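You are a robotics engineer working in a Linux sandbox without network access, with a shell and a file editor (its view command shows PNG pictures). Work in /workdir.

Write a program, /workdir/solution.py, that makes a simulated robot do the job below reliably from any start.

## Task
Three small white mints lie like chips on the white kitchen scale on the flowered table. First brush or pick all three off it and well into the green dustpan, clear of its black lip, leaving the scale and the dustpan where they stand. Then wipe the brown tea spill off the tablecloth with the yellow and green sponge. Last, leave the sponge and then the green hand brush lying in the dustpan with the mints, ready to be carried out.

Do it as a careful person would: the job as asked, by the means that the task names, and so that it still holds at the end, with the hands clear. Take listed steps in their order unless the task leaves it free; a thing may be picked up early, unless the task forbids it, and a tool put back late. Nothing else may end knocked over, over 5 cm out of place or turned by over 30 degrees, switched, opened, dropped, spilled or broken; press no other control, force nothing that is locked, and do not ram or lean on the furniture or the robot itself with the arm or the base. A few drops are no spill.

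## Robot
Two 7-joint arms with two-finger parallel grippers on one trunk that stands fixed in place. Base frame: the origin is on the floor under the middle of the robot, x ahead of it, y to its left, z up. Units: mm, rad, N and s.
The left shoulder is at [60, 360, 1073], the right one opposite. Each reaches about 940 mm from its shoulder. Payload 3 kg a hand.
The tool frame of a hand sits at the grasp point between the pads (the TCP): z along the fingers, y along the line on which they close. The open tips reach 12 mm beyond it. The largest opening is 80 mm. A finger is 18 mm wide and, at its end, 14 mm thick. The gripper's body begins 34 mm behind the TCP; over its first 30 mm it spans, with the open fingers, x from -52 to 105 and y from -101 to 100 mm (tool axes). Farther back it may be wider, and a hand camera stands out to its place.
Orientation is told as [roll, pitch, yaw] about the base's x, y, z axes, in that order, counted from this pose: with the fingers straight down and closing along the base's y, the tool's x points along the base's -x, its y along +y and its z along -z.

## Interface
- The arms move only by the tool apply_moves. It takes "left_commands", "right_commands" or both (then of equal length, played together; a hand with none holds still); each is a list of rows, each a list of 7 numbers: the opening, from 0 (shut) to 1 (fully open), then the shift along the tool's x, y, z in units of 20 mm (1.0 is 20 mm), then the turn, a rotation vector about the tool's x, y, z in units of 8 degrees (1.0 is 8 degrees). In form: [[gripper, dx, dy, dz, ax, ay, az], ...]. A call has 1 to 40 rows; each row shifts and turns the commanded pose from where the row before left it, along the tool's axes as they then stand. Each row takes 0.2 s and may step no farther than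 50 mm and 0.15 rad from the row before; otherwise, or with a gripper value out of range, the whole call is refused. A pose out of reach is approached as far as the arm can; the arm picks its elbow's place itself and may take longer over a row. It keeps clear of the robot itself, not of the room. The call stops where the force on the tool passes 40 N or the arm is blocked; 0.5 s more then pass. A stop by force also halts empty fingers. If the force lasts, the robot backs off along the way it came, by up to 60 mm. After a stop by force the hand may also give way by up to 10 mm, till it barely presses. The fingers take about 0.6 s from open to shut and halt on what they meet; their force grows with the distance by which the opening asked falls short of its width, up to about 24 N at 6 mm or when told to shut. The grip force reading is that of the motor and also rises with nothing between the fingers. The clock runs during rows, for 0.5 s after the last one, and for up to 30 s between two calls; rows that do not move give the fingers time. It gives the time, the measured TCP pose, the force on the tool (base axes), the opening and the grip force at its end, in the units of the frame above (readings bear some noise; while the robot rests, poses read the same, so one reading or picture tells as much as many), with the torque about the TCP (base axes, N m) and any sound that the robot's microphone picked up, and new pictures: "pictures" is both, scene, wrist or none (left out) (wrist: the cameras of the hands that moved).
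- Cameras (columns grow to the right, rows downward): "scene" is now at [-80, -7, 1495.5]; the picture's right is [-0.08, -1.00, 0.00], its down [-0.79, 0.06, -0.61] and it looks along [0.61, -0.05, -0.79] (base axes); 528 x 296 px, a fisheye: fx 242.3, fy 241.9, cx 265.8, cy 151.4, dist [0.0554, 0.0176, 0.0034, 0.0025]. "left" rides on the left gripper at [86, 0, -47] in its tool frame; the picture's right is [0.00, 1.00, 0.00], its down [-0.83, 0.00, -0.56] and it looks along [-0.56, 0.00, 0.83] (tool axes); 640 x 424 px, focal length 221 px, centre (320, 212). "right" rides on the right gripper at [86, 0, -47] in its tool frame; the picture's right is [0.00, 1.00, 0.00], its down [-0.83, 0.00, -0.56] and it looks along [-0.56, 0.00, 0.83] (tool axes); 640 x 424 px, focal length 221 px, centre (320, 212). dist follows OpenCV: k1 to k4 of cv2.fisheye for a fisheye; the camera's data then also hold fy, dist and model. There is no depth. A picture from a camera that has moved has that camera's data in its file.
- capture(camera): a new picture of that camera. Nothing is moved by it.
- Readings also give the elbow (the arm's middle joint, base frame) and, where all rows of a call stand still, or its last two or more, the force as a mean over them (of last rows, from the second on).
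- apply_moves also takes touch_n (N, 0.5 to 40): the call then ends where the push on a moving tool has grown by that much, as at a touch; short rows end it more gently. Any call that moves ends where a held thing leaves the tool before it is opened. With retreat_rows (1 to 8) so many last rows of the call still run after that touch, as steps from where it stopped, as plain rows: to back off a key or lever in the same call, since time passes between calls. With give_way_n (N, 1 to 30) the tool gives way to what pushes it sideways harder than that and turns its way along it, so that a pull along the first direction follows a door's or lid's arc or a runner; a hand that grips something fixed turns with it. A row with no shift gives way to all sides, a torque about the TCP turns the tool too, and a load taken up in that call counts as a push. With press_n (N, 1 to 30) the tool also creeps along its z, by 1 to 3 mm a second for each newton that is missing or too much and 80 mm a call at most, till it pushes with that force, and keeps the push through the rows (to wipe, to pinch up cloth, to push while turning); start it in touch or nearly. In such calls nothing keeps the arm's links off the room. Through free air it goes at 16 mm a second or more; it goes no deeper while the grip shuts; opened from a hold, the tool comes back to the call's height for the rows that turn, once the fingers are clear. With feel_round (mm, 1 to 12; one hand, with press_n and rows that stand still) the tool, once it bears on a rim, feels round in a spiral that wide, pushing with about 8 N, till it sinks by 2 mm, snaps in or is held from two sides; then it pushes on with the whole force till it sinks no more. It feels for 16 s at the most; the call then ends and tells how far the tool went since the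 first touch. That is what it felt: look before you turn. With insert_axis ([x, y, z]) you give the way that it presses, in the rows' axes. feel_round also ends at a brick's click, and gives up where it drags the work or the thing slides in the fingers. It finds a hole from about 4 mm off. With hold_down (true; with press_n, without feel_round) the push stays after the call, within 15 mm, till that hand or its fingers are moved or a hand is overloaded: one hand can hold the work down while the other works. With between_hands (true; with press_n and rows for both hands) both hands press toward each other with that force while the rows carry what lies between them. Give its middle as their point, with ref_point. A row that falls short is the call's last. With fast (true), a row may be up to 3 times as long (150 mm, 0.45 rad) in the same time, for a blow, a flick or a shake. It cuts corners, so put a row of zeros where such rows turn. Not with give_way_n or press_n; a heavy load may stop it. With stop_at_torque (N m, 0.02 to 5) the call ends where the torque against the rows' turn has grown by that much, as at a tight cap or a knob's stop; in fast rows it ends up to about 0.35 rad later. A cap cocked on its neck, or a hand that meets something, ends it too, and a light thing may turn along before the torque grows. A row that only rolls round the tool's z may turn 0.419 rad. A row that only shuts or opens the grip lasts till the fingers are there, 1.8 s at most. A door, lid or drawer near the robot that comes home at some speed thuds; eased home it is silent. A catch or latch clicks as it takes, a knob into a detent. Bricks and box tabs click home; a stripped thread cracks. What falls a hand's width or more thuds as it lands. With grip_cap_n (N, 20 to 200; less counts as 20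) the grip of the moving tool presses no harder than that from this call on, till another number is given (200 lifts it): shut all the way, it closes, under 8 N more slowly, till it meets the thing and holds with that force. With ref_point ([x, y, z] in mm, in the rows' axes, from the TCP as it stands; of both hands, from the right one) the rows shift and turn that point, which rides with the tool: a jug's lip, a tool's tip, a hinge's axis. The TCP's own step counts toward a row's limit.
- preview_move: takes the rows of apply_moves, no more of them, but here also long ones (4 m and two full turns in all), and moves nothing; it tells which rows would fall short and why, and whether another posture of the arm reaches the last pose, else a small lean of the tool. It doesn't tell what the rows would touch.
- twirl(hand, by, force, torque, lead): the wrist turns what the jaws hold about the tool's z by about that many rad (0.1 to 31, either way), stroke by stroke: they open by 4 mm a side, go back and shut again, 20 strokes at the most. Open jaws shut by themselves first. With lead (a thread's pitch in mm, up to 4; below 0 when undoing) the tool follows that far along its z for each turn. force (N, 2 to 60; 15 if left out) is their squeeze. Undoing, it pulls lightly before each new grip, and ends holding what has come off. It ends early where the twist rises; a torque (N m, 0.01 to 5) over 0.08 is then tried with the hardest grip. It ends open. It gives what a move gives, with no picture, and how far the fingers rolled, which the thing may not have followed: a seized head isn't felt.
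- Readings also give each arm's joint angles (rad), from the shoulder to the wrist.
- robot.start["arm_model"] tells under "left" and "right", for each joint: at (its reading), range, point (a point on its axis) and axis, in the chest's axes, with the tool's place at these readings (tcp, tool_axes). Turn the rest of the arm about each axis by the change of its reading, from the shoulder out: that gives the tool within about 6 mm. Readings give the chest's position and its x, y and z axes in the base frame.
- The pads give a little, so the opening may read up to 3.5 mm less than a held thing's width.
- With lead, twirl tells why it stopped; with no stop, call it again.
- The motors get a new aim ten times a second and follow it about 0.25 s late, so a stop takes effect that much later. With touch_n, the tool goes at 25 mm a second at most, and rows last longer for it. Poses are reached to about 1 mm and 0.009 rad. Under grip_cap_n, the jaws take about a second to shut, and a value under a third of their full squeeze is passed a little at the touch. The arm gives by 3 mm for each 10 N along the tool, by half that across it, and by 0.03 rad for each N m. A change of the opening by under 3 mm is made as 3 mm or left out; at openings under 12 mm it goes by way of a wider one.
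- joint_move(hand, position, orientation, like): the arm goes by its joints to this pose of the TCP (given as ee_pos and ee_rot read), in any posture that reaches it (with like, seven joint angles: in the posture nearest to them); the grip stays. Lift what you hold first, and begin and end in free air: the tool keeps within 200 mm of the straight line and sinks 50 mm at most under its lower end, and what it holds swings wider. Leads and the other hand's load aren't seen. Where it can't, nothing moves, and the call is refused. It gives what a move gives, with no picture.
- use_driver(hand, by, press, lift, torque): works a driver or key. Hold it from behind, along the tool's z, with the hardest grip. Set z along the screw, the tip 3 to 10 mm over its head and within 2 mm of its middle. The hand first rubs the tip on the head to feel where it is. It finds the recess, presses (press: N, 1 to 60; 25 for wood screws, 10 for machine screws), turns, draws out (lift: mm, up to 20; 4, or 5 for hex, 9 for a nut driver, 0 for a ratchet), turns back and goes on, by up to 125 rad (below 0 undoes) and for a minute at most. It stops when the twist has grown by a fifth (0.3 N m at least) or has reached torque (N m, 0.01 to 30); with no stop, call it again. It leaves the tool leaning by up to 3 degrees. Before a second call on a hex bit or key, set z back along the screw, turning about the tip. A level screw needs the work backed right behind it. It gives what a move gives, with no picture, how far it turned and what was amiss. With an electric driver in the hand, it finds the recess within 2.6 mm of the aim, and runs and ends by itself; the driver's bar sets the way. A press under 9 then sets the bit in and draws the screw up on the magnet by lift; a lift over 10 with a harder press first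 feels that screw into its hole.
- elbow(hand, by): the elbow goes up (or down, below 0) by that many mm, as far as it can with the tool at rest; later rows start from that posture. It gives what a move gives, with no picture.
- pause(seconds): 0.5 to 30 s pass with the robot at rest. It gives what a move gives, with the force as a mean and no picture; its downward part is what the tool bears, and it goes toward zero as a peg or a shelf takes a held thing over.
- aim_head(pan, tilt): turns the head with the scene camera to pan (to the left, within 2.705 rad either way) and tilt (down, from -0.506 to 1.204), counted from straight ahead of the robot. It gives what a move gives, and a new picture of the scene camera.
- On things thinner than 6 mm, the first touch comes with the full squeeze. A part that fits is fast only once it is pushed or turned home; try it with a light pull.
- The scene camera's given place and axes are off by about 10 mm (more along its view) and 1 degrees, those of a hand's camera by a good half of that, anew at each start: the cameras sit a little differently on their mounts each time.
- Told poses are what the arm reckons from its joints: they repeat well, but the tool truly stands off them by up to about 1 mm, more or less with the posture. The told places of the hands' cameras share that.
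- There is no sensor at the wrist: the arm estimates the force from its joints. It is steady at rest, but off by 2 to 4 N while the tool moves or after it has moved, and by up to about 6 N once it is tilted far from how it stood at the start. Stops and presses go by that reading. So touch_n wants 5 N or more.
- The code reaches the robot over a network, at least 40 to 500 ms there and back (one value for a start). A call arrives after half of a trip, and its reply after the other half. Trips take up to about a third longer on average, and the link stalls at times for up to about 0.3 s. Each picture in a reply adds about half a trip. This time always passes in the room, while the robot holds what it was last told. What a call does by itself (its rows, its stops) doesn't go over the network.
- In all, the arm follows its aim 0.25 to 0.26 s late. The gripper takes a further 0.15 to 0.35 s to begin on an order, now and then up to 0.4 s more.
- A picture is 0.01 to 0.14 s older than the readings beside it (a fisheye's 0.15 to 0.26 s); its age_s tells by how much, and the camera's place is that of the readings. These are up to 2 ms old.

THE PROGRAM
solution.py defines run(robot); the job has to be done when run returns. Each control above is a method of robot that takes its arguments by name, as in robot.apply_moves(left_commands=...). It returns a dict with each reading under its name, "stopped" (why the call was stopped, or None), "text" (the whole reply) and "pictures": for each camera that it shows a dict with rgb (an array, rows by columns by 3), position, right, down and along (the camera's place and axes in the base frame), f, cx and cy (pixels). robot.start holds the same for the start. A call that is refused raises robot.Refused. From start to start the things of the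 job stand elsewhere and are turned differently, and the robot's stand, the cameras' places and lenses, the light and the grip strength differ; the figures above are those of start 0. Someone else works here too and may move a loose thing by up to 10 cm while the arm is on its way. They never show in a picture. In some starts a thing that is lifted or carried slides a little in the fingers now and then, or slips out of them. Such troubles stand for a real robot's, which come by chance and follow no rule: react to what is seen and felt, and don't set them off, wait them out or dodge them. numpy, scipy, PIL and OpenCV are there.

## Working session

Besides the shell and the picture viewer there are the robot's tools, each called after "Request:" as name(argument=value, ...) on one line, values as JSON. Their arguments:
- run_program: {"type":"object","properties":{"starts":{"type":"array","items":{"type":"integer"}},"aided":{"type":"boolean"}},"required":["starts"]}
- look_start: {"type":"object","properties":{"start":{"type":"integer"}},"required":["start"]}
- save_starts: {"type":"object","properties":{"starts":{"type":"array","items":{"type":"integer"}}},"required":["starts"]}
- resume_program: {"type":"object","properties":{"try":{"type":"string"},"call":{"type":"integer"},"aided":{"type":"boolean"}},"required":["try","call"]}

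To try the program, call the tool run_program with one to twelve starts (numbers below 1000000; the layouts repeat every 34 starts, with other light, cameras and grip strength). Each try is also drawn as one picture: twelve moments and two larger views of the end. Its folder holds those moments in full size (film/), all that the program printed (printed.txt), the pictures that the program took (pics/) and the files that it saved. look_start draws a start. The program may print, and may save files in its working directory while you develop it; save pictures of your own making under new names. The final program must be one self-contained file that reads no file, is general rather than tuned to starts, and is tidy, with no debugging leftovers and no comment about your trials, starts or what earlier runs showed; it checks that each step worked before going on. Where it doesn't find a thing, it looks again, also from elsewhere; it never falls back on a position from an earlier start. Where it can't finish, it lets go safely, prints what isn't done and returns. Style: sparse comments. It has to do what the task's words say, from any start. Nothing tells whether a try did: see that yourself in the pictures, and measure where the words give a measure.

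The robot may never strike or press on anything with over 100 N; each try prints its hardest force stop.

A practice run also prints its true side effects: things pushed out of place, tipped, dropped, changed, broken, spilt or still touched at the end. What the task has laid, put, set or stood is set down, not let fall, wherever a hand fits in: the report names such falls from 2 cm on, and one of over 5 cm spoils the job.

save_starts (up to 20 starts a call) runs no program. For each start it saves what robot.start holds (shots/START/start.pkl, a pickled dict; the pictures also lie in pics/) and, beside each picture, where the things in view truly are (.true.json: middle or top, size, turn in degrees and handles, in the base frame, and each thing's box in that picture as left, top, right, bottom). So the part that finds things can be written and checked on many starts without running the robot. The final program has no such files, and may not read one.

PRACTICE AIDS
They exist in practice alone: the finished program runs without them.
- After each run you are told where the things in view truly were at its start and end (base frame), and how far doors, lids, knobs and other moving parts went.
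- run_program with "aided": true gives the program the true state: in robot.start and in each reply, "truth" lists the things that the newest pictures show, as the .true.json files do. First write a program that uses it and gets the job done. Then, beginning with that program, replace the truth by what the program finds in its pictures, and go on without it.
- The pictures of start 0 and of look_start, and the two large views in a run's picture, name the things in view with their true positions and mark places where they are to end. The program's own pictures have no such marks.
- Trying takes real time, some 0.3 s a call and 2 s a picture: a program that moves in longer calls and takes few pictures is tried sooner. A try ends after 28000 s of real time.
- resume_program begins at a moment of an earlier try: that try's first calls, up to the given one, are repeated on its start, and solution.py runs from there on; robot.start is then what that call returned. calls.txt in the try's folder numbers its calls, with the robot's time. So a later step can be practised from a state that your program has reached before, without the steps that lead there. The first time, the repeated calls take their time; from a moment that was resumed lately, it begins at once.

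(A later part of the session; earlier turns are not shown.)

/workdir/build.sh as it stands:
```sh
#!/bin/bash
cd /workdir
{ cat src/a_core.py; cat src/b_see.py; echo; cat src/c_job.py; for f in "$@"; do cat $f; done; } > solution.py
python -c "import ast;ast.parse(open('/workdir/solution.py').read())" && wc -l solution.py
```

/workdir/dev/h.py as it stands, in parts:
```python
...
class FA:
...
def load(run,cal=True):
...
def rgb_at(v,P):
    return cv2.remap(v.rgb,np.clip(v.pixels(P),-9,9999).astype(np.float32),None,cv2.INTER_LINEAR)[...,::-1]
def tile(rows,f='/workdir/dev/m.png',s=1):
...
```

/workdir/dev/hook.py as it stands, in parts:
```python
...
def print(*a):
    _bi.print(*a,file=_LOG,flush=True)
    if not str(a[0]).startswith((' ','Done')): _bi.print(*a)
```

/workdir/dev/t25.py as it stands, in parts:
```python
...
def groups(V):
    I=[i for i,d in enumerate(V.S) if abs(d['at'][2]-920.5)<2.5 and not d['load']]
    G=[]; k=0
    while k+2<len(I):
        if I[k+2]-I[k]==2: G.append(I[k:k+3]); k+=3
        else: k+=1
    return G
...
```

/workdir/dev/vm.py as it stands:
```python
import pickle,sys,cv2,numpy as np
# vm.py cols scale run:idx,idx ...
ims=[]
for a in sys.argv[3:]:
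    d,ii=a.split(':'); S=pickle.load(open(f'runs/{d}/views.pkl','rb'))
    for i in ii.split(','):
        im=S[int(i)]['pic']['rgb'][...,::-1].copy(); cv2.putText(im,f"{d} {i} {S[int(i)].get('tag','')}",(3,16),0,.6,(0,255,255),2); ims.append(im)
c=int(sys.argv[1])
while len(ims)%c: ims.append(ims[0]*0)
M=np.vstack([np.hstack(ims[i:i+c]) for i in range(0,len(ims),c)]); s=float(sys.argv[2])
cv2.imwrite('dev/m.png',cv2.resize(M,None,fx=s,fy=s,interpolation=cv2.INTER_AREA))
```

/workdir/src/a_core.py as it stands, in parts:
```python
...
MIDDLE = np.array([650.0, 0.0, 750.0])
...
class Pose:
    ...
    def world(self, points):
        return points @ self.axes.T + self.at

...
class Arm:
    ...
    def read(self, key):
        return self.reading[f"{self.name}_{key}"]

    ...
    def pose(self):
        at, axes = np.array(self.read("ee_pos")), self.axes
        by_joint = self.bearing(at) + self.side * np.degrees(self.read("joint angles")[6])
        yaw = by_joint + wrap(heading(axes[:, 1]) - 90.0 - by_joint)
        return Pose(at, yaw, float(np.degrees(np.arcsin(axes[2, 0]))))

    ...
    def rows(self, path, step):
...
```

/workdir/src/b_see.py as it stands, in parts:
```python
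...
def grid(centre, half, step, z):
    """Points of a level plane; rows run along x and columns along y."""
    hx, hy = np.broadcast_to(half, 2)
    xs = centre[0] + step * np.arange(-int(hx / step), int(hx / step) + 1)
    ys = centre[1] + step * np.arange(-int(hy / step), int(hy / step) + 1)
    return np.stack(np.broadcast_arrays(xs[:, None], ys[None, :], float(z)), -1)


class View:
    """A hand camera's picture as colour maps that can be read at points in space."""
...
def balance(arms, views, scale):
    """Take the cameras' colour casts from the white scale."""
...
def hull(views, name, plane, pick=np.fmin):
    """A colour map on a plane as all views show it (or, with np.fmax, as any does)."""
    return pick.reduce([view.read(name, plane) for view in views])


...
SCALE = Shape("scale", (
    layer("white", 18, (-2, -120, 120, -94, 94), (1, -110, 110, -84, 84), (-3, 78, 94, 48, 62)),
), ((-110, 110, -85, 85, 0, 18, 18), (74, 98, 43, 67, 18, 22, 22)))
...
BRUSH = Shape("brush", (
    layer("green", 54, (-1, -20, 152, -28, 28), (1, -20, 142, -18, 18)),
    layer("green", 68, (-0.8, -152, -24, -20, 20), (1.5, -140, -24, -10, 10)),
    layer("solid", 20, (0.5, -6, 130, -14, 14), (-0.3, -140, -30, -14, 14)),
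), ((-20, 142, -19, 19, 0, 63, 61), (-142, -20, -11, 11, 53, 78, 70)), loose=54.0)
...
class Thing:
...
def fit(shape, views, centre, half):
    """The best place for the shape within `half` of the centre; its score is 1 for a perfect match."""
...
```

View /workdir/dev/m.png

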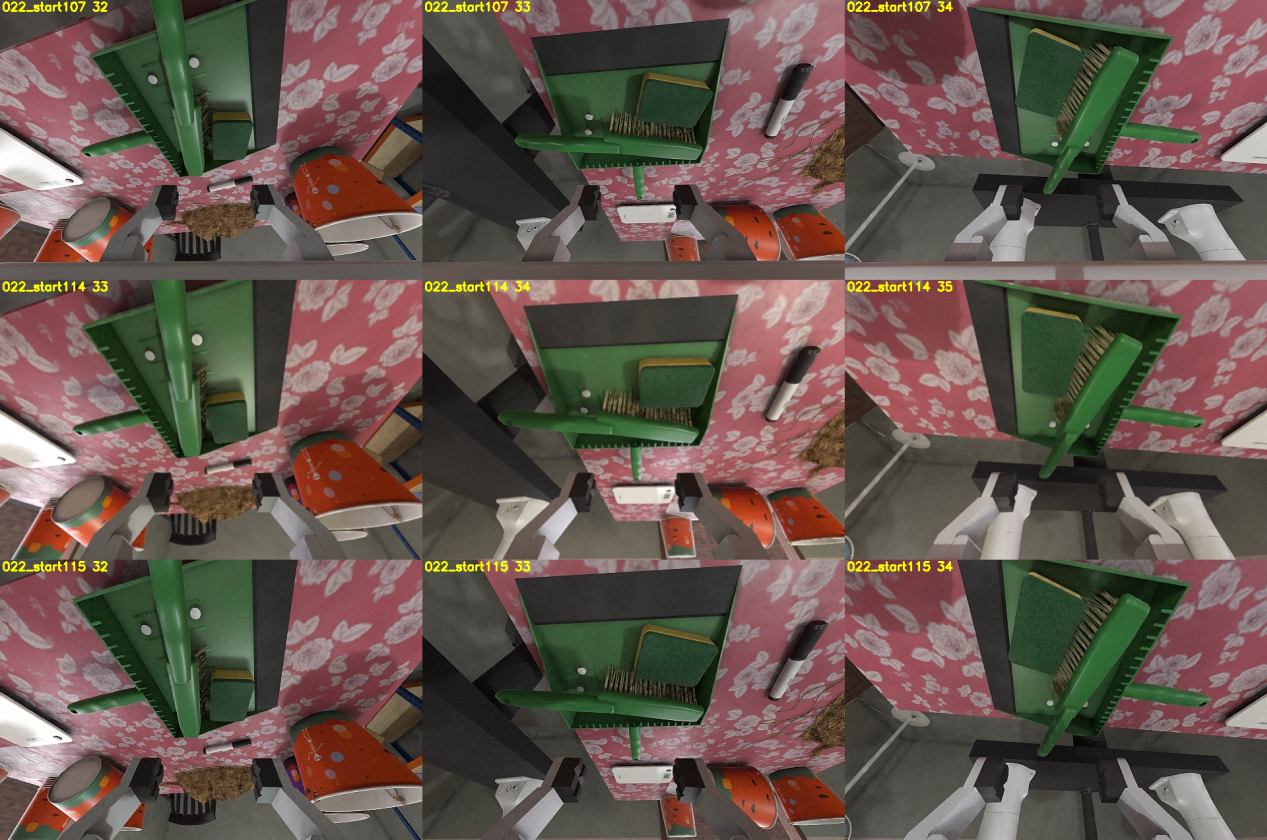

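```bash
cd /workdir; for d in runs/022*; do echo "$d $(grep 'tea_left' $d/log.txt | awk '{printf "%s ", $3}') | strokes $(grep plan_strokes $d/log.txt | grep -o "'), \|')\]" | wc -l) | $(grep find_spill $d/log.txt | cut -c15-90)"; done; cat dev/t22.py; cat dev/h.py
```

```text
runs/022_start104 0  | strokes 1 | (507, [599.0, -15.0, 750.0], [668.0, 75.0, 750.0]) [0.2s]
runs/022_start105 0  | strokes 1 | (544, [599.0, -63.0, 751.0], [671.0, 24.0, 751.0]) [0.3s]
runs/022_start106 0  | strokes 2 | (513, [647.0, -114.0, 750.0], [719.0, -27.0, 750.0]) [0.3s]
runs/022_start107 0  | strokes 1 | (505, [548.0, -63.0, 751.0], [617.0, 24.0, 751.0]) [0.7s]
runs/022_start108 0  | strokes 1 | (508, [599.0, -114.0, 750.0], [668.0, -27.0, 750.0]) [0.8s]
runs/022_start109 0  | strokes 1 | (505, [599.0, -114.0, 749.0], [668.0, -24.0, 749.0]) [0.3s]
runs/022_start110 0  | strokes 1 | (504, [596.0, -63.0, 750.0], [668.0, 24.0, 750.0]) [0.5s]
runs/022_start111 0  | strokes 1 | (522, [647.0, -114.0, 750.0], [719.0, -27.0, 750.0]) [0.3s]
runs/022_start112 0  | strokes 1 | (504, [548.0, -63.0, 749.0], [617.0, 24.0, 749.0]) [0.2s]
runs/022_start113 0  | strokes 1 | (519, [647.0, -15.0, 750.0], [719.0, 75.0, 750.0]) [1.2s]
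runs/022_start114 0  | strokes 1 | (499, [599.0, -63.0, 749.0], [668.0, 24.0, 749.0]) [0.8s]
runs/022_start115 0  | strokes 1 | (506, [599.0, -66.0, 751.0], [668.0, 24.0, 751.0]) [0.8s]
import sys; sys.path.insert(0,'dev')
from h import *
rows=[]
for a in sys.argv[1:]:
    run,idx,at=a.split(':'); V=load2(run); at=[float(x) for x in at.split(',')]
    rows.append([rgb_at(V[int(i)],grid(at,45,0.4,at[2]+6)) for i in idx.split(',')])
tile(rows)
import pickle,sys,time,os,numpy as np,cv2
src=open('/workdir/src/a_core.py').read()+open('/workdir/src/b_see.py').read()
exec(compile(src,'src','exec'))
RUNS=['006_start%d'%s for s in (1,4,5,6,10,11,12,13,16,34)]
class FA:
    def __init__(s,n): s.name=n; s.mount=np.zeros(6); s.load=None; s.cast=np.zeros(2)
def load(run,cal=True):
    S=pickle.load(open(f'/workdir/runs/{run}/views.pkl','rb'))
    A={n:FA(n) for n in ('left','right')}
    V=[]
    for d in S:
        a=A[d['arm']]; ax=d['axes']
        a.pose=Pose(np.array(d['at']),heading(ax[:,1])-90,float(np.degrees(np.arcsin(ax[2,0])))); a.gap=d['gap']; a.load=d.get('load')
        v=View(a,d['pic']); v.rgb=d['pic']['rgb']; v.truth=d.get('truth'); v.tag=d.get('tag'); V.append(v)
    z=750
    if cal:
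        f=f'/workdir/runs/{run}/cal.pkl'
        if cal!='new' and os.path.exists(f): z,A['left'].mount,A['right'].mount=pickle.load(open(f,'rb'))
        else:
            z=calibrate(list(A.values()),[V[i] for i in (2,3,4,5,12,13,14,15)],750.)
            pickle.dump((z,A['left'].mount,A['right'].mount),open(f,'wb'))
    return V,z
def truth(V,name,upto=None):
    out=None
    for v in V[:upto]:
        t=[t for t in v.truth if t['name']==name]
        if t and (name!='mint' or len(t)==3): out=t
    return out
def rgb_at(v,P):
    return cv2.remap(v.rgb,np.clip(v.pixels(P),-9,9999).astype(np.float32),None,cv2.INTER_LINEAR)[...,::-1]
def tile(rows,f='/workdir/dev/m.png',s=1):
    def c(a):
        a=np.nan_to_num(np.asarray(a))
        if a.dtype!=np.uint8: a=(np.clip(a,0,1)*255).astype(np.uint8)
        if a.ndim==2: a=np.dstack([a]*3)
        return np.pad(a,((1,1),(1,1),(0,0)),constant_values=128)
    R=[np.hstack([c(a) for a in r]) for r in rows]
    w=max(r.shape[1] for r in R)
    M=np.vstack([np.pad(r,((0,0),(0,w-r.shape[1]),(0,0))) for r in R])
    cv2.imwrite(f,cv2.resize(M,None,fx=s,fy=s,interpolation=cv2.INTER_AREA if s<1 else cv2.INTER_NEAREST))
SH={s.name:s for s in (MINT,SPONGE,BRUSH)}
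class load2:
    def __init__(s,run,bal=True):
        s.S=pickle.load(open(f'/workdir/runs/{run}/views.pkl','rb')); s.A={n:FA(n) for n in ('left','right')}
        for d in s.S: s.A[d['arm']].mount=d['mount']
        s.T={}
        for d in s.S[:11]:
            for t in d['truth'] or []: s.T.setdefault(t['name'],t)
        s.scale=Thing(SCALE,np.array([*s.T['kitchen scale']['centre'][:2],750.]),0.)
        s.pan=Thing(PAN,np.array([s.T['dustpan']['centre'][0],s.T['dustpan']['centre'][1]-42,750.]),90.)
        if bal: balance(list(s.A.values()),s[:8],s.scale)
    def __len__(s): return len(s.S)
    def __getitem__(s,i):
        if isinstance(i,slice): return [s[k] for k in range(len(s.S))[i]]
        d=s.S[i]; a=s.A[d['arm']]; ax=d['axes']
        a.pose=Pose(np.array(d['at']),d['yaw'],float(np.degrees(np.arcsin(ax[2,0])))); a.gap=d['gap']; l=d['load']
        a.load=l and Load(Thing(SH[l['shape']],l['at'],l['yaw']),Pose(*l['g']))
        v=View(a,d['pic']); v.rgb=d['pic']['rgb']; v.truth=d.get('truth'); v.load=a.load
        return v
```

```bash
cd /workdir; cat > dev/t31.py <<'E'
import sys; sys.path.insert(0,'dev')
from h import *
import glob,re
cells=[]
for d in sorted(glob.glob(sys.argv[1])):
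    log=open(d+'/log.txt').read()
    lo,hi=[np.array(eval(x)) for x in re.search(r'find_spill \(\d+, (\[.*?\]), (\[.*?\])',log).groups()]
    c=(lo+hi)/2
    i=int(re.findall(r'look (\d+)',log[:log.rindex('tea_left')])[-1])
    S=pickle.load(open(d+'/views.pkl','rb'))
    out=[]
    for k in (5,i+4):
        s=S[k]; a=FA(s['arm']); a.mount=S[i]['mount'] if s['arm']=='left' else [x for x in S if x['arm']=='right'][-1]['mount']
        v=View(a,s['pic']); v.rgb=s['pic']['rgb']; out.append(v)
    s=S[i]; a=FA('left'); a.mount=s['mount']; v=View(a,s['pic']); v.rgb=s['pic']['rgb']
    P=grid(c,70,0.7,c[2])
    cells+= [rgb_at(out[0],P),rgb_at(v,P)]
tile([cells[k:k+6] for k in range(0,len(cells),6)])
E
python dev/t31.py 'runs/022*'
```

```text
(no output)
```

View /workdir/dev/m.png

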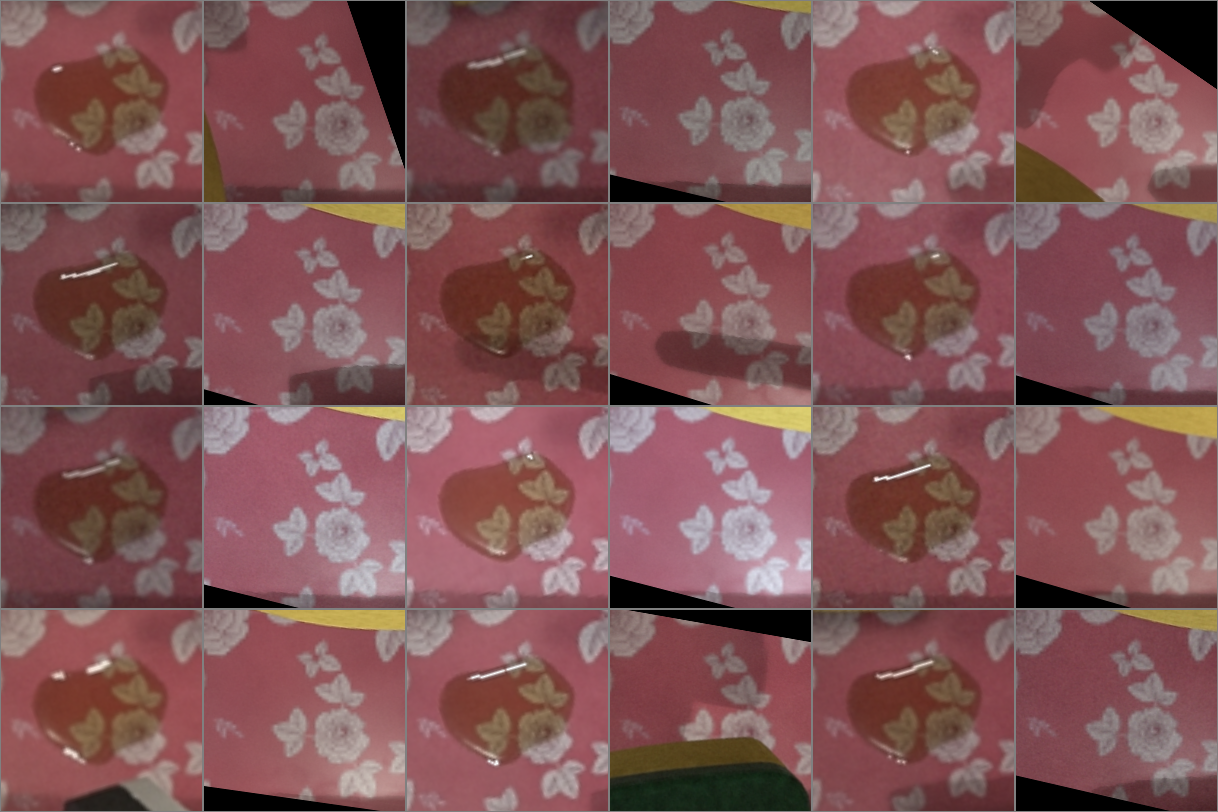

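```bash
cd /workdir; ls dev/*.py | tr '\n' ' '; echo; cat dev/inject.py; for d in runs/014* runs/016* runs/017*; do echo "$d: $(grep -h 'Setback\|Stopped' $d/printed.txt | cut -c1-50 | uniq -c | tr -s ' ' | tr '\n' ';')"; done; grep -l "left the tool" runs/*/log.txt | tr '\n' ' '
```

```text
dev/base.py dev/cal0.py dev/cal1.py dev/e1.py dev/e2.py dev/e3.py dev/e4.py dev/e5.py dev/e6.py dev/e7.py dev/exp_hand.py dev/exp_slip.py dev/gaps.py dev/h.py dev/hook.py dev/inject.py dev/mintsonly.py dev/mont.py dev/moves.py dev/shotm.py dev/sub.py dev/summ.py dev/t1.py dev/t10.py dev/t11.py dev/t12.py dev/t13.py dev/t14.py dev/t15.py dev/t16.py dev/t17.py dev/t18.py dev/t19.py dev/t2.py dev/t20.py dev/t21.py dev/t22.py dev/t23.py dev/t24.py dev/t25.py dev/t26.py dev/t27.py dev/t28.py dev/t29.py dev/t3.py dev/t30.py dev/t31.py dev/t4.py dev/t5.py dev/t6.py dev/t7.py dev/t8.py dev/t9.py dev/vm.py dev/wire.py 

# ---- injected slips: at a random share of the whole carry ----
_INJ=dict(rng=None,done={},left=None)
_WANT=dict(mint=3,sponge=0,brush=0)
_send2=Arm.send
def _s2(self,rows,**o):
    if _INJ['rng'] is None: _INJ['rng']=np.random.default_rng(int(abs(self.robot.start['left_ee_pos'][0])*10+abs(self.robot.start['right_ee_pos'][1])*1000)+1)
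    rng=_INJ['rng']; name=self.load and self.load.thing.shape.name
    if not name: _INJ['left']=None if self.name=='right' or not _INJ.get('busy') else _INJ['left']
    if name and not o and _INJ['done'].get(name,0)<_WANT[name] and (name!='sponge' or _INJ.get('wiped')):
        if _INJ['left'] is None: _INJ['left']=rng.uniform(0,620)
        d=np.cumsum([np.linalg.norm(r[1:4])*20 for r in rows])
        if name=='mint' and not _INJ['done'].get(name): _INJ['left']=0 if self.pose.at[2]>808 else 999
        if d[-1]<=_INJ['left']: _INJ['left']-=d[-1]
        else:
            k=int(np.argmax(d>_INJ['left'])); _INJ['left']=None
            _INJ['done'][name]=_INJ['done'].get(name,0)+1
            k=max(k-1,0) if _INJ['done'][name]>1 else int(rng.integers(0,2)); op=self.load.thing.shape.loose/80
            new=[list(r) for r in rows[:k+4]]
            for r in new[k:]: r[0]=op
            print('INJECT',name,k,len(rows),self.pose.at.round())
            _send2(self,new); _send2(self,[[op]+[0.]*6]*3); _send2(self,[self.still])
            return 'the held thing left the tool'
    return _send2(self,rows,**o)
Arm.send=_s2
_w=Job.wipe
def _w2(self):
    _w(self); _INJ['wiped']=True
Job.wipe=_w2
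runs/014_start34:  1 Setback: the mint slipped out; 1 Stopped, as a mint lies where the hands cannot get;
runs/014_start35:  2 Setback: the mint slipped out; 1 Setback: the sponge slipped out; 1 Stopped, as the sponge lies where the hand cannot ;
runs/014_start36:  1 Setback: the mint slipped out; 3 Setback: the fingers missed the mint; 1 Stopped, as a mint lies where the hands cannot get;
runs/014_start37:  1 Setback: the mint slipped out; 1 Stopped, as a mint lies where the hands cannot get;
runs/014_start38:  1 Setback: the mint slipped out; 1 Setback: the mint is no longer there; 1 Setback: the sponge slipped out; 1 Stopped, as the sponge lies where the hand cannot ;
runs/014_start39:  1 Setback: the mint slipped out; 1 Stopped, as a mint lies where the hands cannot get;
runs/014_start40:  1 Setback: the mint slipped out; 1 Stopped, as a mint lies where the hands cannot get;
runs/014_start41:  2 Setback: the mint slipped out; 1 Setback: the sponge slipped out; 1 Stopped, as the sponge lies where the hand cannot ;
runs/016_start11: 
runs/016_start35: 
runs/016_start41: 
runs/016_start68: 
runs/016_start69: 
runs/016_start70: 
runs/016_start71: 
runs/016_start72: 
runs/016_start73: 
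runs/016_start74: 
runs/016_start75: 
runs/016_start77: 
runs/017_start35: 
runs/017_start41: 
runs/017_start68: 
runs/017_start70: 
runs/017_start71: 
runs/017_start72: 
runs/017_start74: 
runs/017_start77: 
runs/008_start1/log.txt runs/008_start12/log.txt runs/009_start11/log.txt runs/009_start19/log.txt runs/009_start8/log.txt runs/014_start35/log.txt runs/014_start41/log.txt runs/015_start35/log.txt runs/015_start50/log.txt runs/019_start79/log.txt runs/019_start82/log.txt runs/022_start107/log.txt runs/022_start108/log.txt runs/022_start110/log.txt 
```

```bash
cd /workdir; for d in 008_start1 008_start12 009_start11 009_start19 009_start8 015_start35 015_start50 019_start79 019_start82 022_start107 022_start108 022_start110; do echo "== $d"; grep -A1 "left the tool" runs/$d/log.txt | grep -v "^--" | cut -c1-125 | head -6; done
```

```text
== 008_start1
   165.7 l 1 rows {'grip_cap_n': 40.0} -> (491 -46 787.2) yaw -25 pitch -0 gap 42.0 gf 4.6 F [-0.7, 0.4, -0.1] STOP stopped i
 * plan_strokes [('(654 -74 784.2) yaw 15 pitch -0', '(632 11 784.2) yaw 15 pitch -0'), ('(654 -74 784.2) yaw 15 pitch -0', '
   169.0 l 11 rows  -> (490 -46 800.6) yaw -25 pitch -1 gap 41.2 gf 4.6 F [-0.6, 1.2, -2.1] STOP stopped in row 2 (left hand)
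Setback: the left hand was stopped on its way: stopped in row 2 (left hand): the held thing left the tool; the commanded pose
   170.6 l 5 rows  -> (490 -46 839.9) yaw -25 pitch -1 gap 41.2 gf 4.1 F [-1.7, 1.1, -0.8] elb 1309 [7s]
   225.2 l 18 rows  -> (654 -74 818.9) yaw 8 pitch -0 gap 41.4 gf 3.7 F [-0.7, 1.7, -1.6] STOP stopped in row 5 (left hand): 
== 008_start12
   194.7 l 1 rows {'grip_cap_n': 40.0} -> (505 -60 784.7) yaw -29 pitch 0 gap 39.8 gf 5.8 F [-0.6, 0.8, 1.5] STOP stopped in 
 * plan_strokes [('(604 -18 781.7) yaw -90 pitch 0', '(692 -18 781.7) yaw -90 pitch 0'), ('(596 -30 781.7) yaw -90 pitch 0', 
== 009_start11
   138.1 r 4 rows  -> (522 285 798.1) yaw 59 pitch 0 gap 0.0 gf 15.2 F [-2.6, -1.3, -1.5] STOP stopped in row 3 (right hand):
   139.8 r 5 rows  -> (522 286 798.1) yaw 59 pitch 0 gap 0.0 gf 14.9 F [-2.5, -1.3, -1.5] elb 1099 [1s]
== 009_start19
   207.9 l 1 rows {'grip_cap_n': 40.0} -> (449 -34 776.9) yaw 11 pitch -0 gap 38.5 gf 10.5 F [-0.3, 0.0, 0.8] STOP stopped in
 * plan_strokes [('(625 0 773.9) yaw 15 pitch -0', '(645 -77 773.9) yaw 15 pitch -0'), ('(631 2 773.9) yaw 15 pitch -0', '(65
== 009_start8
   179.0 l 1 rows {'grip_cap_n': 40.0} -> (511 -44 776.7) yaw 24 pitch -0 gap 39.8 gf 7.3 F [0.5, 0.4, 4.0] STOP stopped in r
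 * plan_strokes [('(623 8 773.7) yaw 15 pitch -0', '(645 -77 773.7) yaw 15 pitch -0'), ('(629 10 773.7) yaw 15 pitch -0', '(6
== 015_start35
   197.5 l 4 rows  -> (479 -42 801.1) yaw -15 pitch 0 gap 40.2 gf 6.4 F [-1.2, -0.5, -0.4] STOP stopped in row 4 (left hand):
   199.1 l 5 rows  -> (479 -42 801.0) yaw -15 pitch 0 gap 40.2 gf 6.7 F [-1.1, -0.4, -0.4] elb 1294 [8s]
   222.1 l 4 rows  -> (641 -75 799.1) yaw 15 pitch 1 gap 32.5 gf 8.9 F [0.2, -0.4, -0.2] STOP stopped in row 4 (left hand): t
   223.7 l 5 rows  -> (641 -75 798.9) yaw 15 pitch 1 gap 39.9 gf 6.3 F [0.1, -0.4, -0.2] elb 1200 [6s]
== 015_start50
   186.1 l 1 rows {'grip_cap_n': 40.0} -> (402 -93 777.1) yaw -13 pitch 0 gap 39.1 gf 6.9 F [1.2, 1.0, 2.9] STOP stopped in r
 * plan_strokes [('(603 -126 774.1) yaw 15 pitch 0', '(581 -41 774.1) yaw 15 pitch 0'), ('(615 -123 774.1) yaw 15 pitch 0', '
== 019_start79
   146.6 r 12 rows {'touch_n': 6.0} -> (526 233 775.2) yaw 95 pitch 0 gap 4.6 gf 0.0 F [0.5, -0.1, 1.7] STOP stopped in row 6
   148.5 r 5 rows  -> (526 233 775.1) yaw 95 pitch 0 gap 0.0 gf 13.1 F [0.3, -0.4, 1.7] elb 1152 [2s]
== 019_start82
   322.5 l 1 rows {'grip_cap_n': 40.0} -> (446 -32 776.3) yaw -5 pitch 0 gap 39.6 gf 7.2 F [0.2, 0.8, 3.1] STOP stopped in ro
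 * plan_strokes [('(634 -79 773.3) yaw -0 pitch 0', '(634 41 773.3) yaw -0 pitch 0')] [2.8s]
== 022_start107
   204.8 l 1 rows {'grip_cap_n': 40.0} -> (456 -53 776.7) yaw -1 pitch 0 gap 34.3 gf 9.1 F [0.3, -1.7, 1.2] STOP stopped in r
 * plan_strokes [('(583 48 773.7) yaw -0 pitch 0', '(583 -80 773.7) yaw -0 pitch 0')] [3.1s]
== 022_start108
   208.2 l 1 rows {'grip_cap_n': 40.0} -> (457 -106 778.2) yaw 6 pitch -0 gap 40.8 gf 7.0 F [-0.4, 0.7, 2.5] STOP stopped in 
 * plan_strokes [('(633 -3 775.2) yaw -0 pitch -0', '(633 -131 775.2) yaw -0 pitch -0')] [3.1s]
== 022_start110
   241.9 l 6 rows  -> (619 38 843.9) yaw 15 pitch 0 gap 41.6 gf 5.5 F [-0.3, 0.1, -1.6] STOP stopped in row 6 (left hand): th
   243.6 l 5 rows  -> (619 38 843.9) yaw 15 pitch 0 gap 41.6 gf 6.1 F [-0.4, 0.4, -1.5] elb 1285 [6s]
```

```bash
cd /workdir; cat > dev/inject2.py <<'E'


# ---- injected slips of the sponge and the brush ----
_INJ=dict(rng=None,done={},left={})
_WANT=dict(sponge=1,brush=1)
_LEN=dict(sponge=1700,brush=330)
_send2=Arm.send
def _s2(self,rows,**o):
    if _INJ['rng'] is None: _INJ['rng']=np.random.default_rng(int(abs(self.robot.start['left_ee_pos'][0])*10+abs(self.robot.start['right_ee_pos'][1])*1000)+1)
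    rng=_INJ['rng']; name=self.load and self.load.thing.shape.name
    if name in _WANT and not o and _INJ['done'].get(name,0)<_WANT[name]:
        L=_INJ['left']
        if name not in L: L[name]=rng.uniform(0,_LEN[name])
        d=np.cumsum([np.linalg.norm(r[1:4])*20 for r in rows])
        if d[-1]<=L[name] or (name=='sponge' and self.pose.at[2]<780 and len(rows)>8): L[name]=max(L[name]-d[-1],0)
        else:
            k=int(np.argmax(d>L.pop(name)))
            _INJ['done'][name]=_INJ['done'].get(name,0)+1
            k=max(k-1,0); op=self.load.thing.shape.loose/80
            new=[list(r) for r in rows[:k+3]]
            for r in new[k:]: r[0]=op
            _send2(self,new); _send2(self,[[op]+[0.]*6]*3)
            print('INJECT',name,k,len(rows),self.pose.at.round())
            _send2(self,[[op]+[0.]*6]*2)
            h=Arm.holding
            Arm.holding=lambda s: False if s.load is _INJ.get('lost') else h(s)
            _INJ['lost']=self.load
            return 'the held thing left the tool'
    return _send2(self,rows,**o)
Arm.send=_s2
E
./build.sh dev/hook.py dev/inject2.py
```

```text
1201 solution.py
```

Request:
run_program(starts=[116,117,118,119,120,121,136,137])

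```text
start 116: the program ran to its end; ended at 640 s after 331 calls; force stops 0; side effects: hand brush was let fall 3 cm into its place; picture: runs/023_start116/film.png
truly, at the start (base frame, mm): mint middle [478.0, -145.0, 771.0], turned -93.0 degrees; dustpan middle [550.0, 192.0, 782.0], turned 90.0 degrees; mint middle [499.0, -288.0, 771.0], turned 147.0 degrees; mint middle [501.0, -260.0, 771.0], turned -2.0 degrees; sponge middle [446.0, -32.0, 766.0]; hand brush middle [750.0, 60.0, 789.0], turned 90.0 degrees; kitchen scale middle [570.0, -210.0, 759.0], turned 90.0 degrees; kitchen scale tare button middle [656.0, -155.0, 769.0], slid to -0.0 (shut 0.0, open 2.0); marker pen middle [800.0, 240.0, 759.0], turned 102.0 degrees; single paper bucket middle [853.0, -191.0, 824.0], turned 101.0 degrees
truly, at the end (base frame, mm): mint middle [477.0, 181.0, 756.0], turned -70.0 degrees; dustpan middle [550.0, 192.0, 782.0], turned 90.0 degrees; mint middle [471.0, 249.0, 757.0], turned 165.0 degrees; mint middle [458.0, 212.0, 757.0], turned 75.0 degrees; sponge middle [607.0, 271.0, 770.0]; hand brush middle [698.0, 68.0, 768.0], turned 81.0 degrees
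truly, parts that move: kitchen scale tare button slides from 0 (shut) to 2 (open) mm: -0 at the start, -0 to -0 on the way, -0 at the end
INJECT brush 0 6 [720. 113. 824.]
Setback: the brush slipped out
Setback: cannot see the brush
Setback: cannot see the brush
Setback: cannot see the brush
Setback: cannot see the brush
Setback: cannot see the brush
Stopped, as there were too many setbacks. Not done: leaving the brush in the dustpan.

start 117: the program ran to its end; ended at 726 s after 372 calls; force stops 0; side effects: marker was pushed out of place; hand brush was let fall 2 cm into its place; picture: runs/023_start117/film.png
truly, at the start (base frame, mm): mint middle [522.0, -268.0, 771.0], turned -175.0 degrees; dustpan middle [550.0, 192.0, 782.0], turned 90.0 degrees; mint middle [540.0, -176.0, 771.0], turned -156.0 degrees; mint middle [473.0, -246.0, 771.0], turned 95.0 degrees; sponge middle [512.0, -60.0, 766.0]; hand brush middle [750.0, 60.0, 789.0], turned 90.0 degrees; kitchen scale middle [570.0, -210.0, 759.0], turned 90.0 degrees; kitchen scale tare button middle [656.0, -155.0, 769.0], slid to -0.0 (shut 0.0, open 2.0); marker pen middle [800.0, 240.0, 759.0], turned 102.0 degrees
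truly, at the end (base frame, mm): mint middle [471.0, 245.0, 757.0], turned -160.0 degrees; dustpan middle [550.0, 192.0, 782.0], turned 90.0 degrees; mint middle [477.0, 179.0, 756.0], turned -126.0 degrees; mint middle [455.0, 210.0, 757.0], turned -159.0 degrees; sponge middle [608.0, 269.0, 770.0]; hand brush middle [736.0, 67.0, 768.0], turned 59.0 degrees
truly, parts that move: kitchen scale tare button slides from 0 (shut) to 2 (open) mm: -0 at the start, -0 to -0 on the way, -0 at the end
INJECT sponge 0 6 [626.  32. 825.]
Setback: the sponge slipped out
INJECT brush 0 4 [710. 118. 864.]
Setback: the brush slipped out
Setback: cannot see the brush
Setback: cannot see the brush
Setback: cannot see the brush
Setback: cannot see the brush
Setback: cannot see the brush
Stopped, as there were too many setbacks. Not done: leaving the brush in the dustpan.

start 118: the program ran to its end; ended at 753 s after 363 calls; force stops 0; side effects: hand brush was let fall 4 cm into its place; picture: runs/023_start118/film.png
truly, at the start (base frame, mm): mint middle [453.0, -251.0, 771.0], turned 56.0 degrees; dustpan middle [500.0, 142.0, 782.0], turned 90.0 degrees; mint middle [482.0, -254.0, 771.0], turned 12.0 degrees; mint middle [475.0, -313.0, 771.0], turned 156.0 degrees; sponge middle [403.0, -92.0, 766.0]; hand brush middle [700.0, 9.0, 789.0], turned 90.0 degrees; kitchen scale middle [520.0, -260.0, 759.0], turned 90.0 degrees; kitchen scale tare button middle [606.0, -205.0, 769.0], slid to -0.0 (shut 0.0, open 2.0); single paper bucket middle [803.0, -242.0, 824.0], turned 100.0 degrees; plastic bag middle [734.0, -466.0, 760.0]; paper bucket middle [698.0, -650.0, 840.0], turned 90.0 degrees; paper bucket middle [698.0, -650.0, 832.0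], turned 30.0 degrees; paper bucket middle [698.0, -650.0, 824.0], turned 105.0 degrees; packing sleeve middle [698.0, -650.0, 845.0]
truly, at the end (base frame, mm): mint middle [425.0, 130.0, 756.0], turned 148.0 degrees; dustpan middle [500.0, 142.0, 782.0], turned 90.0 degrees; mint middle [408.0, 161.0, 757.0], turned 122.0 degrees; mint middle [418.0, 197.0, 757.0], turned 177.0 degrees; sponge middle [555.0, 222.0, 770.0]; hand brush middle [646.0, -2.0, 768.0], turned 78.0 degrees; kitchen scale middle [520.0, -260.0, 759.0], turned 90.0 degrees; paper bucket middle [698.0, -650.0, 840.0], turned 90.0 degrees; paper bucket middle [698.0, -650.0, 832.0], turned 30.0 degrees; paper bucket middle [698.0, -650.0, 824.0], turned 105.0 degrees; packing sleeve middle [698.0, -650.0, 845.0]
truly, parts that move: kitchen scale tare button slides from 0 (shut) to 2 (open) mm: -0 at the start, -0 to -0 on the way, -0 at the end
INJECT sponge 0 4 [ 586. -128.  802.]
Setback: the sponge slipped out
INJECT brush 2 6 [659.  69. 824.]
Setback: the brush slipped out
Setback: cannot see the brush
Setback: cannot see the brush
Setback: cannot see the brush
Setback: cannot see the brush
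Setback: cannot see the brush
Stopped, as there were too many setbacks. Not done: leaving the brush in the dustpan.

start 119: the program ran to its end; ended at 815 s after 419 calls; force stops 0; side effects: hand brush was dropped, not set down; hand brush was let fall 7 cm into its place; picture: runs/023_start119/film.png
truly, at the start (base frame, mm): mint middle [477.0, -161.0, 771.0], turned -118.0 degrees; dustpan middle [550.0, 242.0, 782.0], turned 90.0 degrees; mint middle [584.0, -141.0, 771.0], turned -39.0 degrees; mint middle [578.0, -108.0, 771.0], turned -12.0 degrees; sponge middle [464.0, -4.0, 766.0]; hand brush middle [750.0, 109.0, 789.0], turned 90.0 degrees; kitchen scale middle [570.0, -160.0, 759.0], turned 90.0 degrees; kitchen scale tare button middle [656.0, -105.0, 769.0], slid to -0.0 (shut 0.0, open 2.0); marker pen middle [800.0, 290.0, 759.0], turned 102.0 degrees; single paper bucket middle [853.0, -142.0, 824.0], turned 100.0 degrees; plastic bag middle [784.0, -366.0, 760.0]; tied handle middle [772.0, 514.0, 836.0]; paper bucket middle [748.0, -550.0, 840.0], turned 90.0 degrees; paper bucket middle [748.0, -550.0, 832.0], turned 30.0 degrees; paper bucket middle [748.0, -550.0, 824.0], turned 105.0 degrees; packing sleeve middle [748.0, -550.0, 845.0]
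truly, at the end (base frame, mm): mint middle [468.0, 300.0, 757.0], turned -114.0 degrees; dustpan middle [549.0, 243.0, 782.0], turned 90.0 degrees; mint middle [452.0, 264.0, 757.0], turned 67.0 degrees; mint middle [475.0, 234.0, 756.0], turned -1.0 degrees; sponge middle [603.0, 322.0, 770.0]; hand brush middle [733.0, 88.0, 781.0], turned 47.0 degrees
truly, parts that move: kitchen scale tare button slides from 0 (shut) to 2 (open) mm: -0 at the start, -0 to -0 on the way, -0 at the end
INJECT sponge 0 4 [627.  58. 796.]
Setback: the sponge slipped out
INJECT brush 1 14 [654. 202. 863.]
Setback: the brush slipped out
Setback: cannot see the brush
Setback: cannot see the brush
Setback: cannot see the brush
Setback: cannot see the brush
Setback: cannot see the brush
Stopped, as there were too many setbacks. Not done: leaving the brush in the dustpan.

start 120: the program ran to its end; ended at 711 s after 348 calls; force stops 0; side effects: hand brush was let fall 3 cm into its place; picture: runs/023_start120/film.png
truly, at the start (base frame, mm): mint middle [565.0, -309.0, 771.0], turned 69.0 degrees; dustpan middle [550.0, 142.0, 782.0], turned 90.0 degrees; mint middle [610.0, -257.0, 771.0], turned -39.0 degrees; mint middle [570.0, -270.0, 771.0], turned 12.0 degrees; sponge middle [516.0, -104.0, 766.0]; hand brush middle [750.0, 9.0, 789.0], turned 90.0 degrees; kitchen scale middle [570.0, -260.0, 759.0], turned 90.0 degrees; kitchen scale tare button middle [656.0, -205.0, 769.0], slid to -0.0 (shut 0.0, open 2.0); marker pen middle [800.0, 190.0, 759.0], turned 102.0 degrees
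truly, at the end (base frame, mm): mint middle [455.0, 162.0, 757.0], turned -177.0 degrees; dustpan middle [544.0, 144.0, 782.0], turned 89.0 degrees; mint middle [467.0, 199.0, 757.0], turned -18.0 degrees; mint middle [472.0, 131.0, 756.0], turned 49.0 degrees; sponge middle [600.0, 223.0, 770.0]; hand brush middle [693.0, 66.0, 768.0], turned 68.0 degrees
truly, parts that move: kitchen scale tare button slides from 0 (shut) to 2 (open) mm: -0 at the start, -0 to -0 on the way, -0 at the end
Setback: the mint is no longer there
INJECT brush 0 4 [707.  69. 864.]
Setback: the brush slipped out
Setback: cannot see the brush
Setback: cannot see the brush
Setback: cannot see the brush
Setback: cannot see the brush
Setback: cannot see the brush
Stopped, as there were too many setbacks. Not done: leaving the brush in the dustpan.

start 121: the program ran to its end; ended at 819 s after 378 calls; force stops 0; side effects: hand brush was let fall 4 cm into its place; picture: runs/023_start121/film.png
truly, at the start (base frame, mm): mint middle [625.0, -271.0, 771.0], turned -154.0 degrees; dustpan middle [550.0, 192.0, 782.0], turned 90.0 degrees; mint middle [559.0, -140.0, 771.0], turned -173.0 degrees; mint middle [547.0, -204.0, 771.0], turned 120.0 degrees; sponge middle [450.0, -33.0, 766.0]; hand brush middle [725.0, 116.0, 789.0], turned -89.0 degrees; tied handle middle [772.0, 464.0, 836.0]; marker pen middle [800.0, 240.0, 759.0], turned 102.0 degrees; kitchen scale middle [570.0, -210.0, 759.0], turned 90.0 degrees; finished bucket middle [770.0, 465.0, 825.0], turned 160.0 degrees; kitchen scale tare button middle [656.0, -155.0, 769.0], slid to -0.0 (shut 0.0, open 2.0)
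truly, at the end (base frame, mm): mint middle [471.0, 249.0, 757.0], turned -136.0 degrees; dustpan middle [550.0, 192.0, 782.0], turned 90.0 degrees; mint middle [476.0, 183.0, 756.0], turned -114.0 degrees; mint middle [457.0, 210.0, 757.0], turned -136.0 degrees; sponge middle [606.0, 272.0, 770.0]; hand brush middle [636.0, 101.0, 796.0], turned -55.0 degrees
truly, parts that move: kitchen scale tare button slides from 0 (shut) to 2 (open) mm: -0 at the start, -0 to -0 on the way, -0 at the end
Setback: the mint is no longer there
INJECT sponge 0 6 [621.  31. 824.]
Setback: the sponge slipped out
INJECT brush 2 13 [642. 146. 856.]
Setback: the brush slipped out
Setback: cannot see the brush
Setback: cannot see the brush
Setback: cannot see the brush
Setback: cannot see the brush
Setback: cannot see the brush
Stopped, as there were too many setbacks. Not done: leaving the brush in the dustpan.

start 136: the program ran to its end; ended at 918 s after 416 calls; force stops 0; side effects: hand brush was let fall 3 cm into its place; picture: runs/023_start136/film.png
truly, at the start (base frame, mm): mint middle [644.0, -202.0, 771.0], turned 49.0 degrees; dustpan middle [600.0, 142.0, 782.0], turned 90.0 degrees; mint middle [654.0, -320.0, 771.0], turned -12.0 degrees; mint middle [530.0, -259.0, 771.0], turned -151.0 degrees; sponge middle [520.0, -80.0, 766.0]; hand brush middle [800.0, 9.0, 789.0], turned 90.0 degrees; kitchen scale middle [620.0, -260.0, 759.0], turned 90.0 degrees; kitchen scale tare button middle [706.0, -205.0, 769.0], slid to -0.0 (shut 0.0, open 2.0)
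truly, at the end (base frame, mm): mint middle [526.0, 133.0, 756.0], turned 78.0 degrees; dustpan middle [600.0, 142.0, 782.0], turned 90.0 degrees; mint middle [519.0, 198.0, 757.0], turned 13.0 degrees; mint middle [509.0, 160.0, 757.0], turned -46.0 degrees; sponge middle [645.0, 229.0, 771.0]; hand brush middle [641.0, 149.0, 805.0], turned 39.0 degrees
truly, parts that move: kitchen scale tare button slides from 0 (shut) to 2 (open) mm: -0 at the start, -0 to -0 on the way, -0 at the end
INJECT sponge 4 22 [662. -91. 875.]
Setback: the sponge slipped out
INJECT brush 5 14 [655. 135. 864.]
Setback: the brush slipped out
Setback: cannot see the brush
Setback: cannot see the brush
Setback: cannot see the brush
Setback: cannot see the brush
Setback: cannot see the brush
Stopped, as there were too many setbacks. Not done: leaving the brush in the dustpan.

start 137: the program ran to its end; ended at 686 s after 361 calls; force stops 0; side effects: none; picture: runs/023_start137/film.png
truly, at the start (base frame, mm): mint middle [506.0, -288.0, 771.0], turned -46.0 degrees; dustpan middle [550.0, 192.0, 782.0], turned 90.0 degrees; mint middle [481.0, -175.0, 771.0], turned -128.0 degrees; mint middle [553.0, -135.0, 771.0], turned 148.0 degrees; sponge middle [491.0, -46.0, 766.0]; hand brush middle [750.0, 60.0, 789.0], turned 90.0 degrees; kitchen scale middle [570.0, -210.0, 759.0], turned 90.0 degrees; kitchen scale tare button middle [656.0, -155.0, 769.0], slid to -0.0 (shut 0.0, open 2.0); marker pen middle [800.0, 240.0, 759.0], turned 102.0 degrees; tied handle middle [772.0, 465.0, 836.0]; single paper bucket middle [853.0, -191.0, 824.0], turned 101.0 degrees; finished bucket middle [770.0, 465.0, 825.0], turned 160.0 degrees; long loose string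 middle [926.0, 156.0, 766.0]; long loose string middle [937.0, 174.0, 762.0]
truly, at the end (base frame, mm): mint middle [468.0, 250.0, 757.0], turned -28.0 degrees; dustpan middle [550.0, 192.0, 782.0], turned 90.0 degrees; mint middle [460.0, 214.0, 757.0], turned -29.0 degrees; mint middle [477.0, 182.0, 756.0], turned 174.0 degrees; sponge middle [606.0, 271.0, 770.0]; hand brush middle [743.0, 52.0, 768.0], turned 81.0 degrees
truly, parts that move: kitchen scale tare button slides from 0 (shut) to 2 (open) mm: -0 at the start, -0 to -0 on the way, -0 at the end
INJECT sponge 0 4 [586. 241. 800.]
Setback: the sponge slipped out
INJECT brush 0 4 [709. 120. 863.]
Setback: the brush slipped out
Setback: cannot see the brush
Setback: cannot see the brush
Setback: cannot see the brush
Setback: cannot see the brush
Setback: cannot see the brush
Stopped, as there were too many setbacks. Not done: leaving the brush in the dustpan.
```

```bash
cd /workdir; a=""; for s in 116 117 118 119 120 121 136 137; do i=$(awk '/INJECT brush/{f=1} f&&/look/{print $2; exit}' runs/023_start$s/log.txt); echo $s $i; a="$a 023_start$s:$((i+1))"; done; python dev/vm.py 3 0.66 $a; awk '/INJECT brush/{f=1} f' runs/023_start116/log.txt | grep "fit\|look" | head -24 | tr '\n' ' '
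```

```text
116 31
117 35
118 35
119 35
120 35
121 39
136 36
137 39
  look 31 []   look 32 []   look 33 []  * fit ('brush', [566.1, 170.6, 749.7], np.float64(86.0), np.float64(0.54)) [0.3s]   look 34 []   look 35 []   look 36 []   look 37 []  * fit ('brush', [530.1, 166.0, 749.7], np.float64(-0.0), np.float64(0.45)) [0.3s]   look 38 []   look 39 []   look 40 []   look 41 []   look 42 []   look 43 []   look 44 []   look 45 []  * fit ('brush', [555.6, 169.8, 749.7], np.float64(88.8), np.float64(0.51)) [0.3s]   look 46 []   look 47 []   look 48 []  * fit ('brush', [569.1, 168.0, 749.7], np.float64(84.5), np.float64(0.57)) [0.3s]   look 49 []   look 50 [] 
```

View /workdir/dev/m.png

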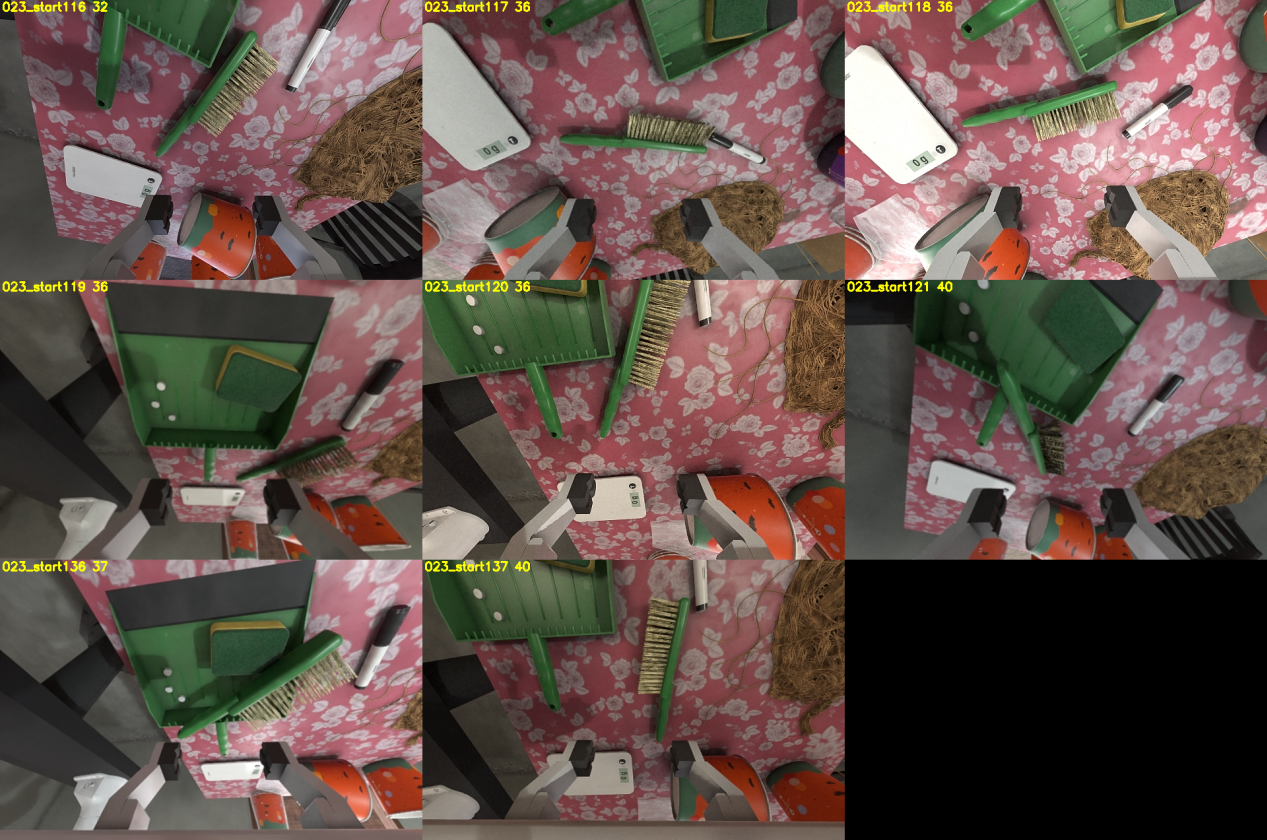

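```bash
cd /workdir; cat > dev/t32.py <<'E'
import sys; sys.path.insert(0,'dev')
from h import *
def views(run,idx):
    S=pickle.load(open(f'runs/{run}/views.pkl','rb')); A={n:FA(n) for n in ('left','right')}
    for d in S: A[d['arm']].mount=d['mount']
    def mk(i):
        d=S[i]; a=A[d['arm']]; v=View(a,d['pic']); v.rgb=d['pic']['rgb']; return v
    V=[mk(i) for i in range(8)]
    sc=fit(SCALE,V,MIDDLE,(280.,460.)); balance(list(A.values()),V,sc)
    return [mk(i) for i in idx]
CASES={116:(31,698,68,81),117:(35,736,67,59),118:(35,646,-2,78),119:(35,733,88,47),120:(35,693,66,68),121:(39,636,101,-55),136:(36,641,149,39),137:(39,743,52,81)}
if __name__=='__main__':
  rows=[]
  for s in (116,137,120):
    i,x,y,yaw=CASES[s]; V=views(f'023_start{s}',range(i,i+3)); t=Thing(BRUSH,np.array([x,y,750.]),yaw)
    P=lambda z:t.world(grid((0,0),(160,60),1.,z)).transpose(1,0,2)
    rows.append([rgb_at(V[1],P(28)),hull(V,'green',P(28)),hull(V,'straw',P(28),np.fmax),hull(V,'straw',P(28))])
    rows.append([rgb_at(V[0],P(20)),hull(V,'green',P(20)),hull(V,'solid',P(28)),hull(V,'pink',P(28),np.fmax)])
  tile(rows)
E
python dev/t32.py
```

```text
(no output)
```

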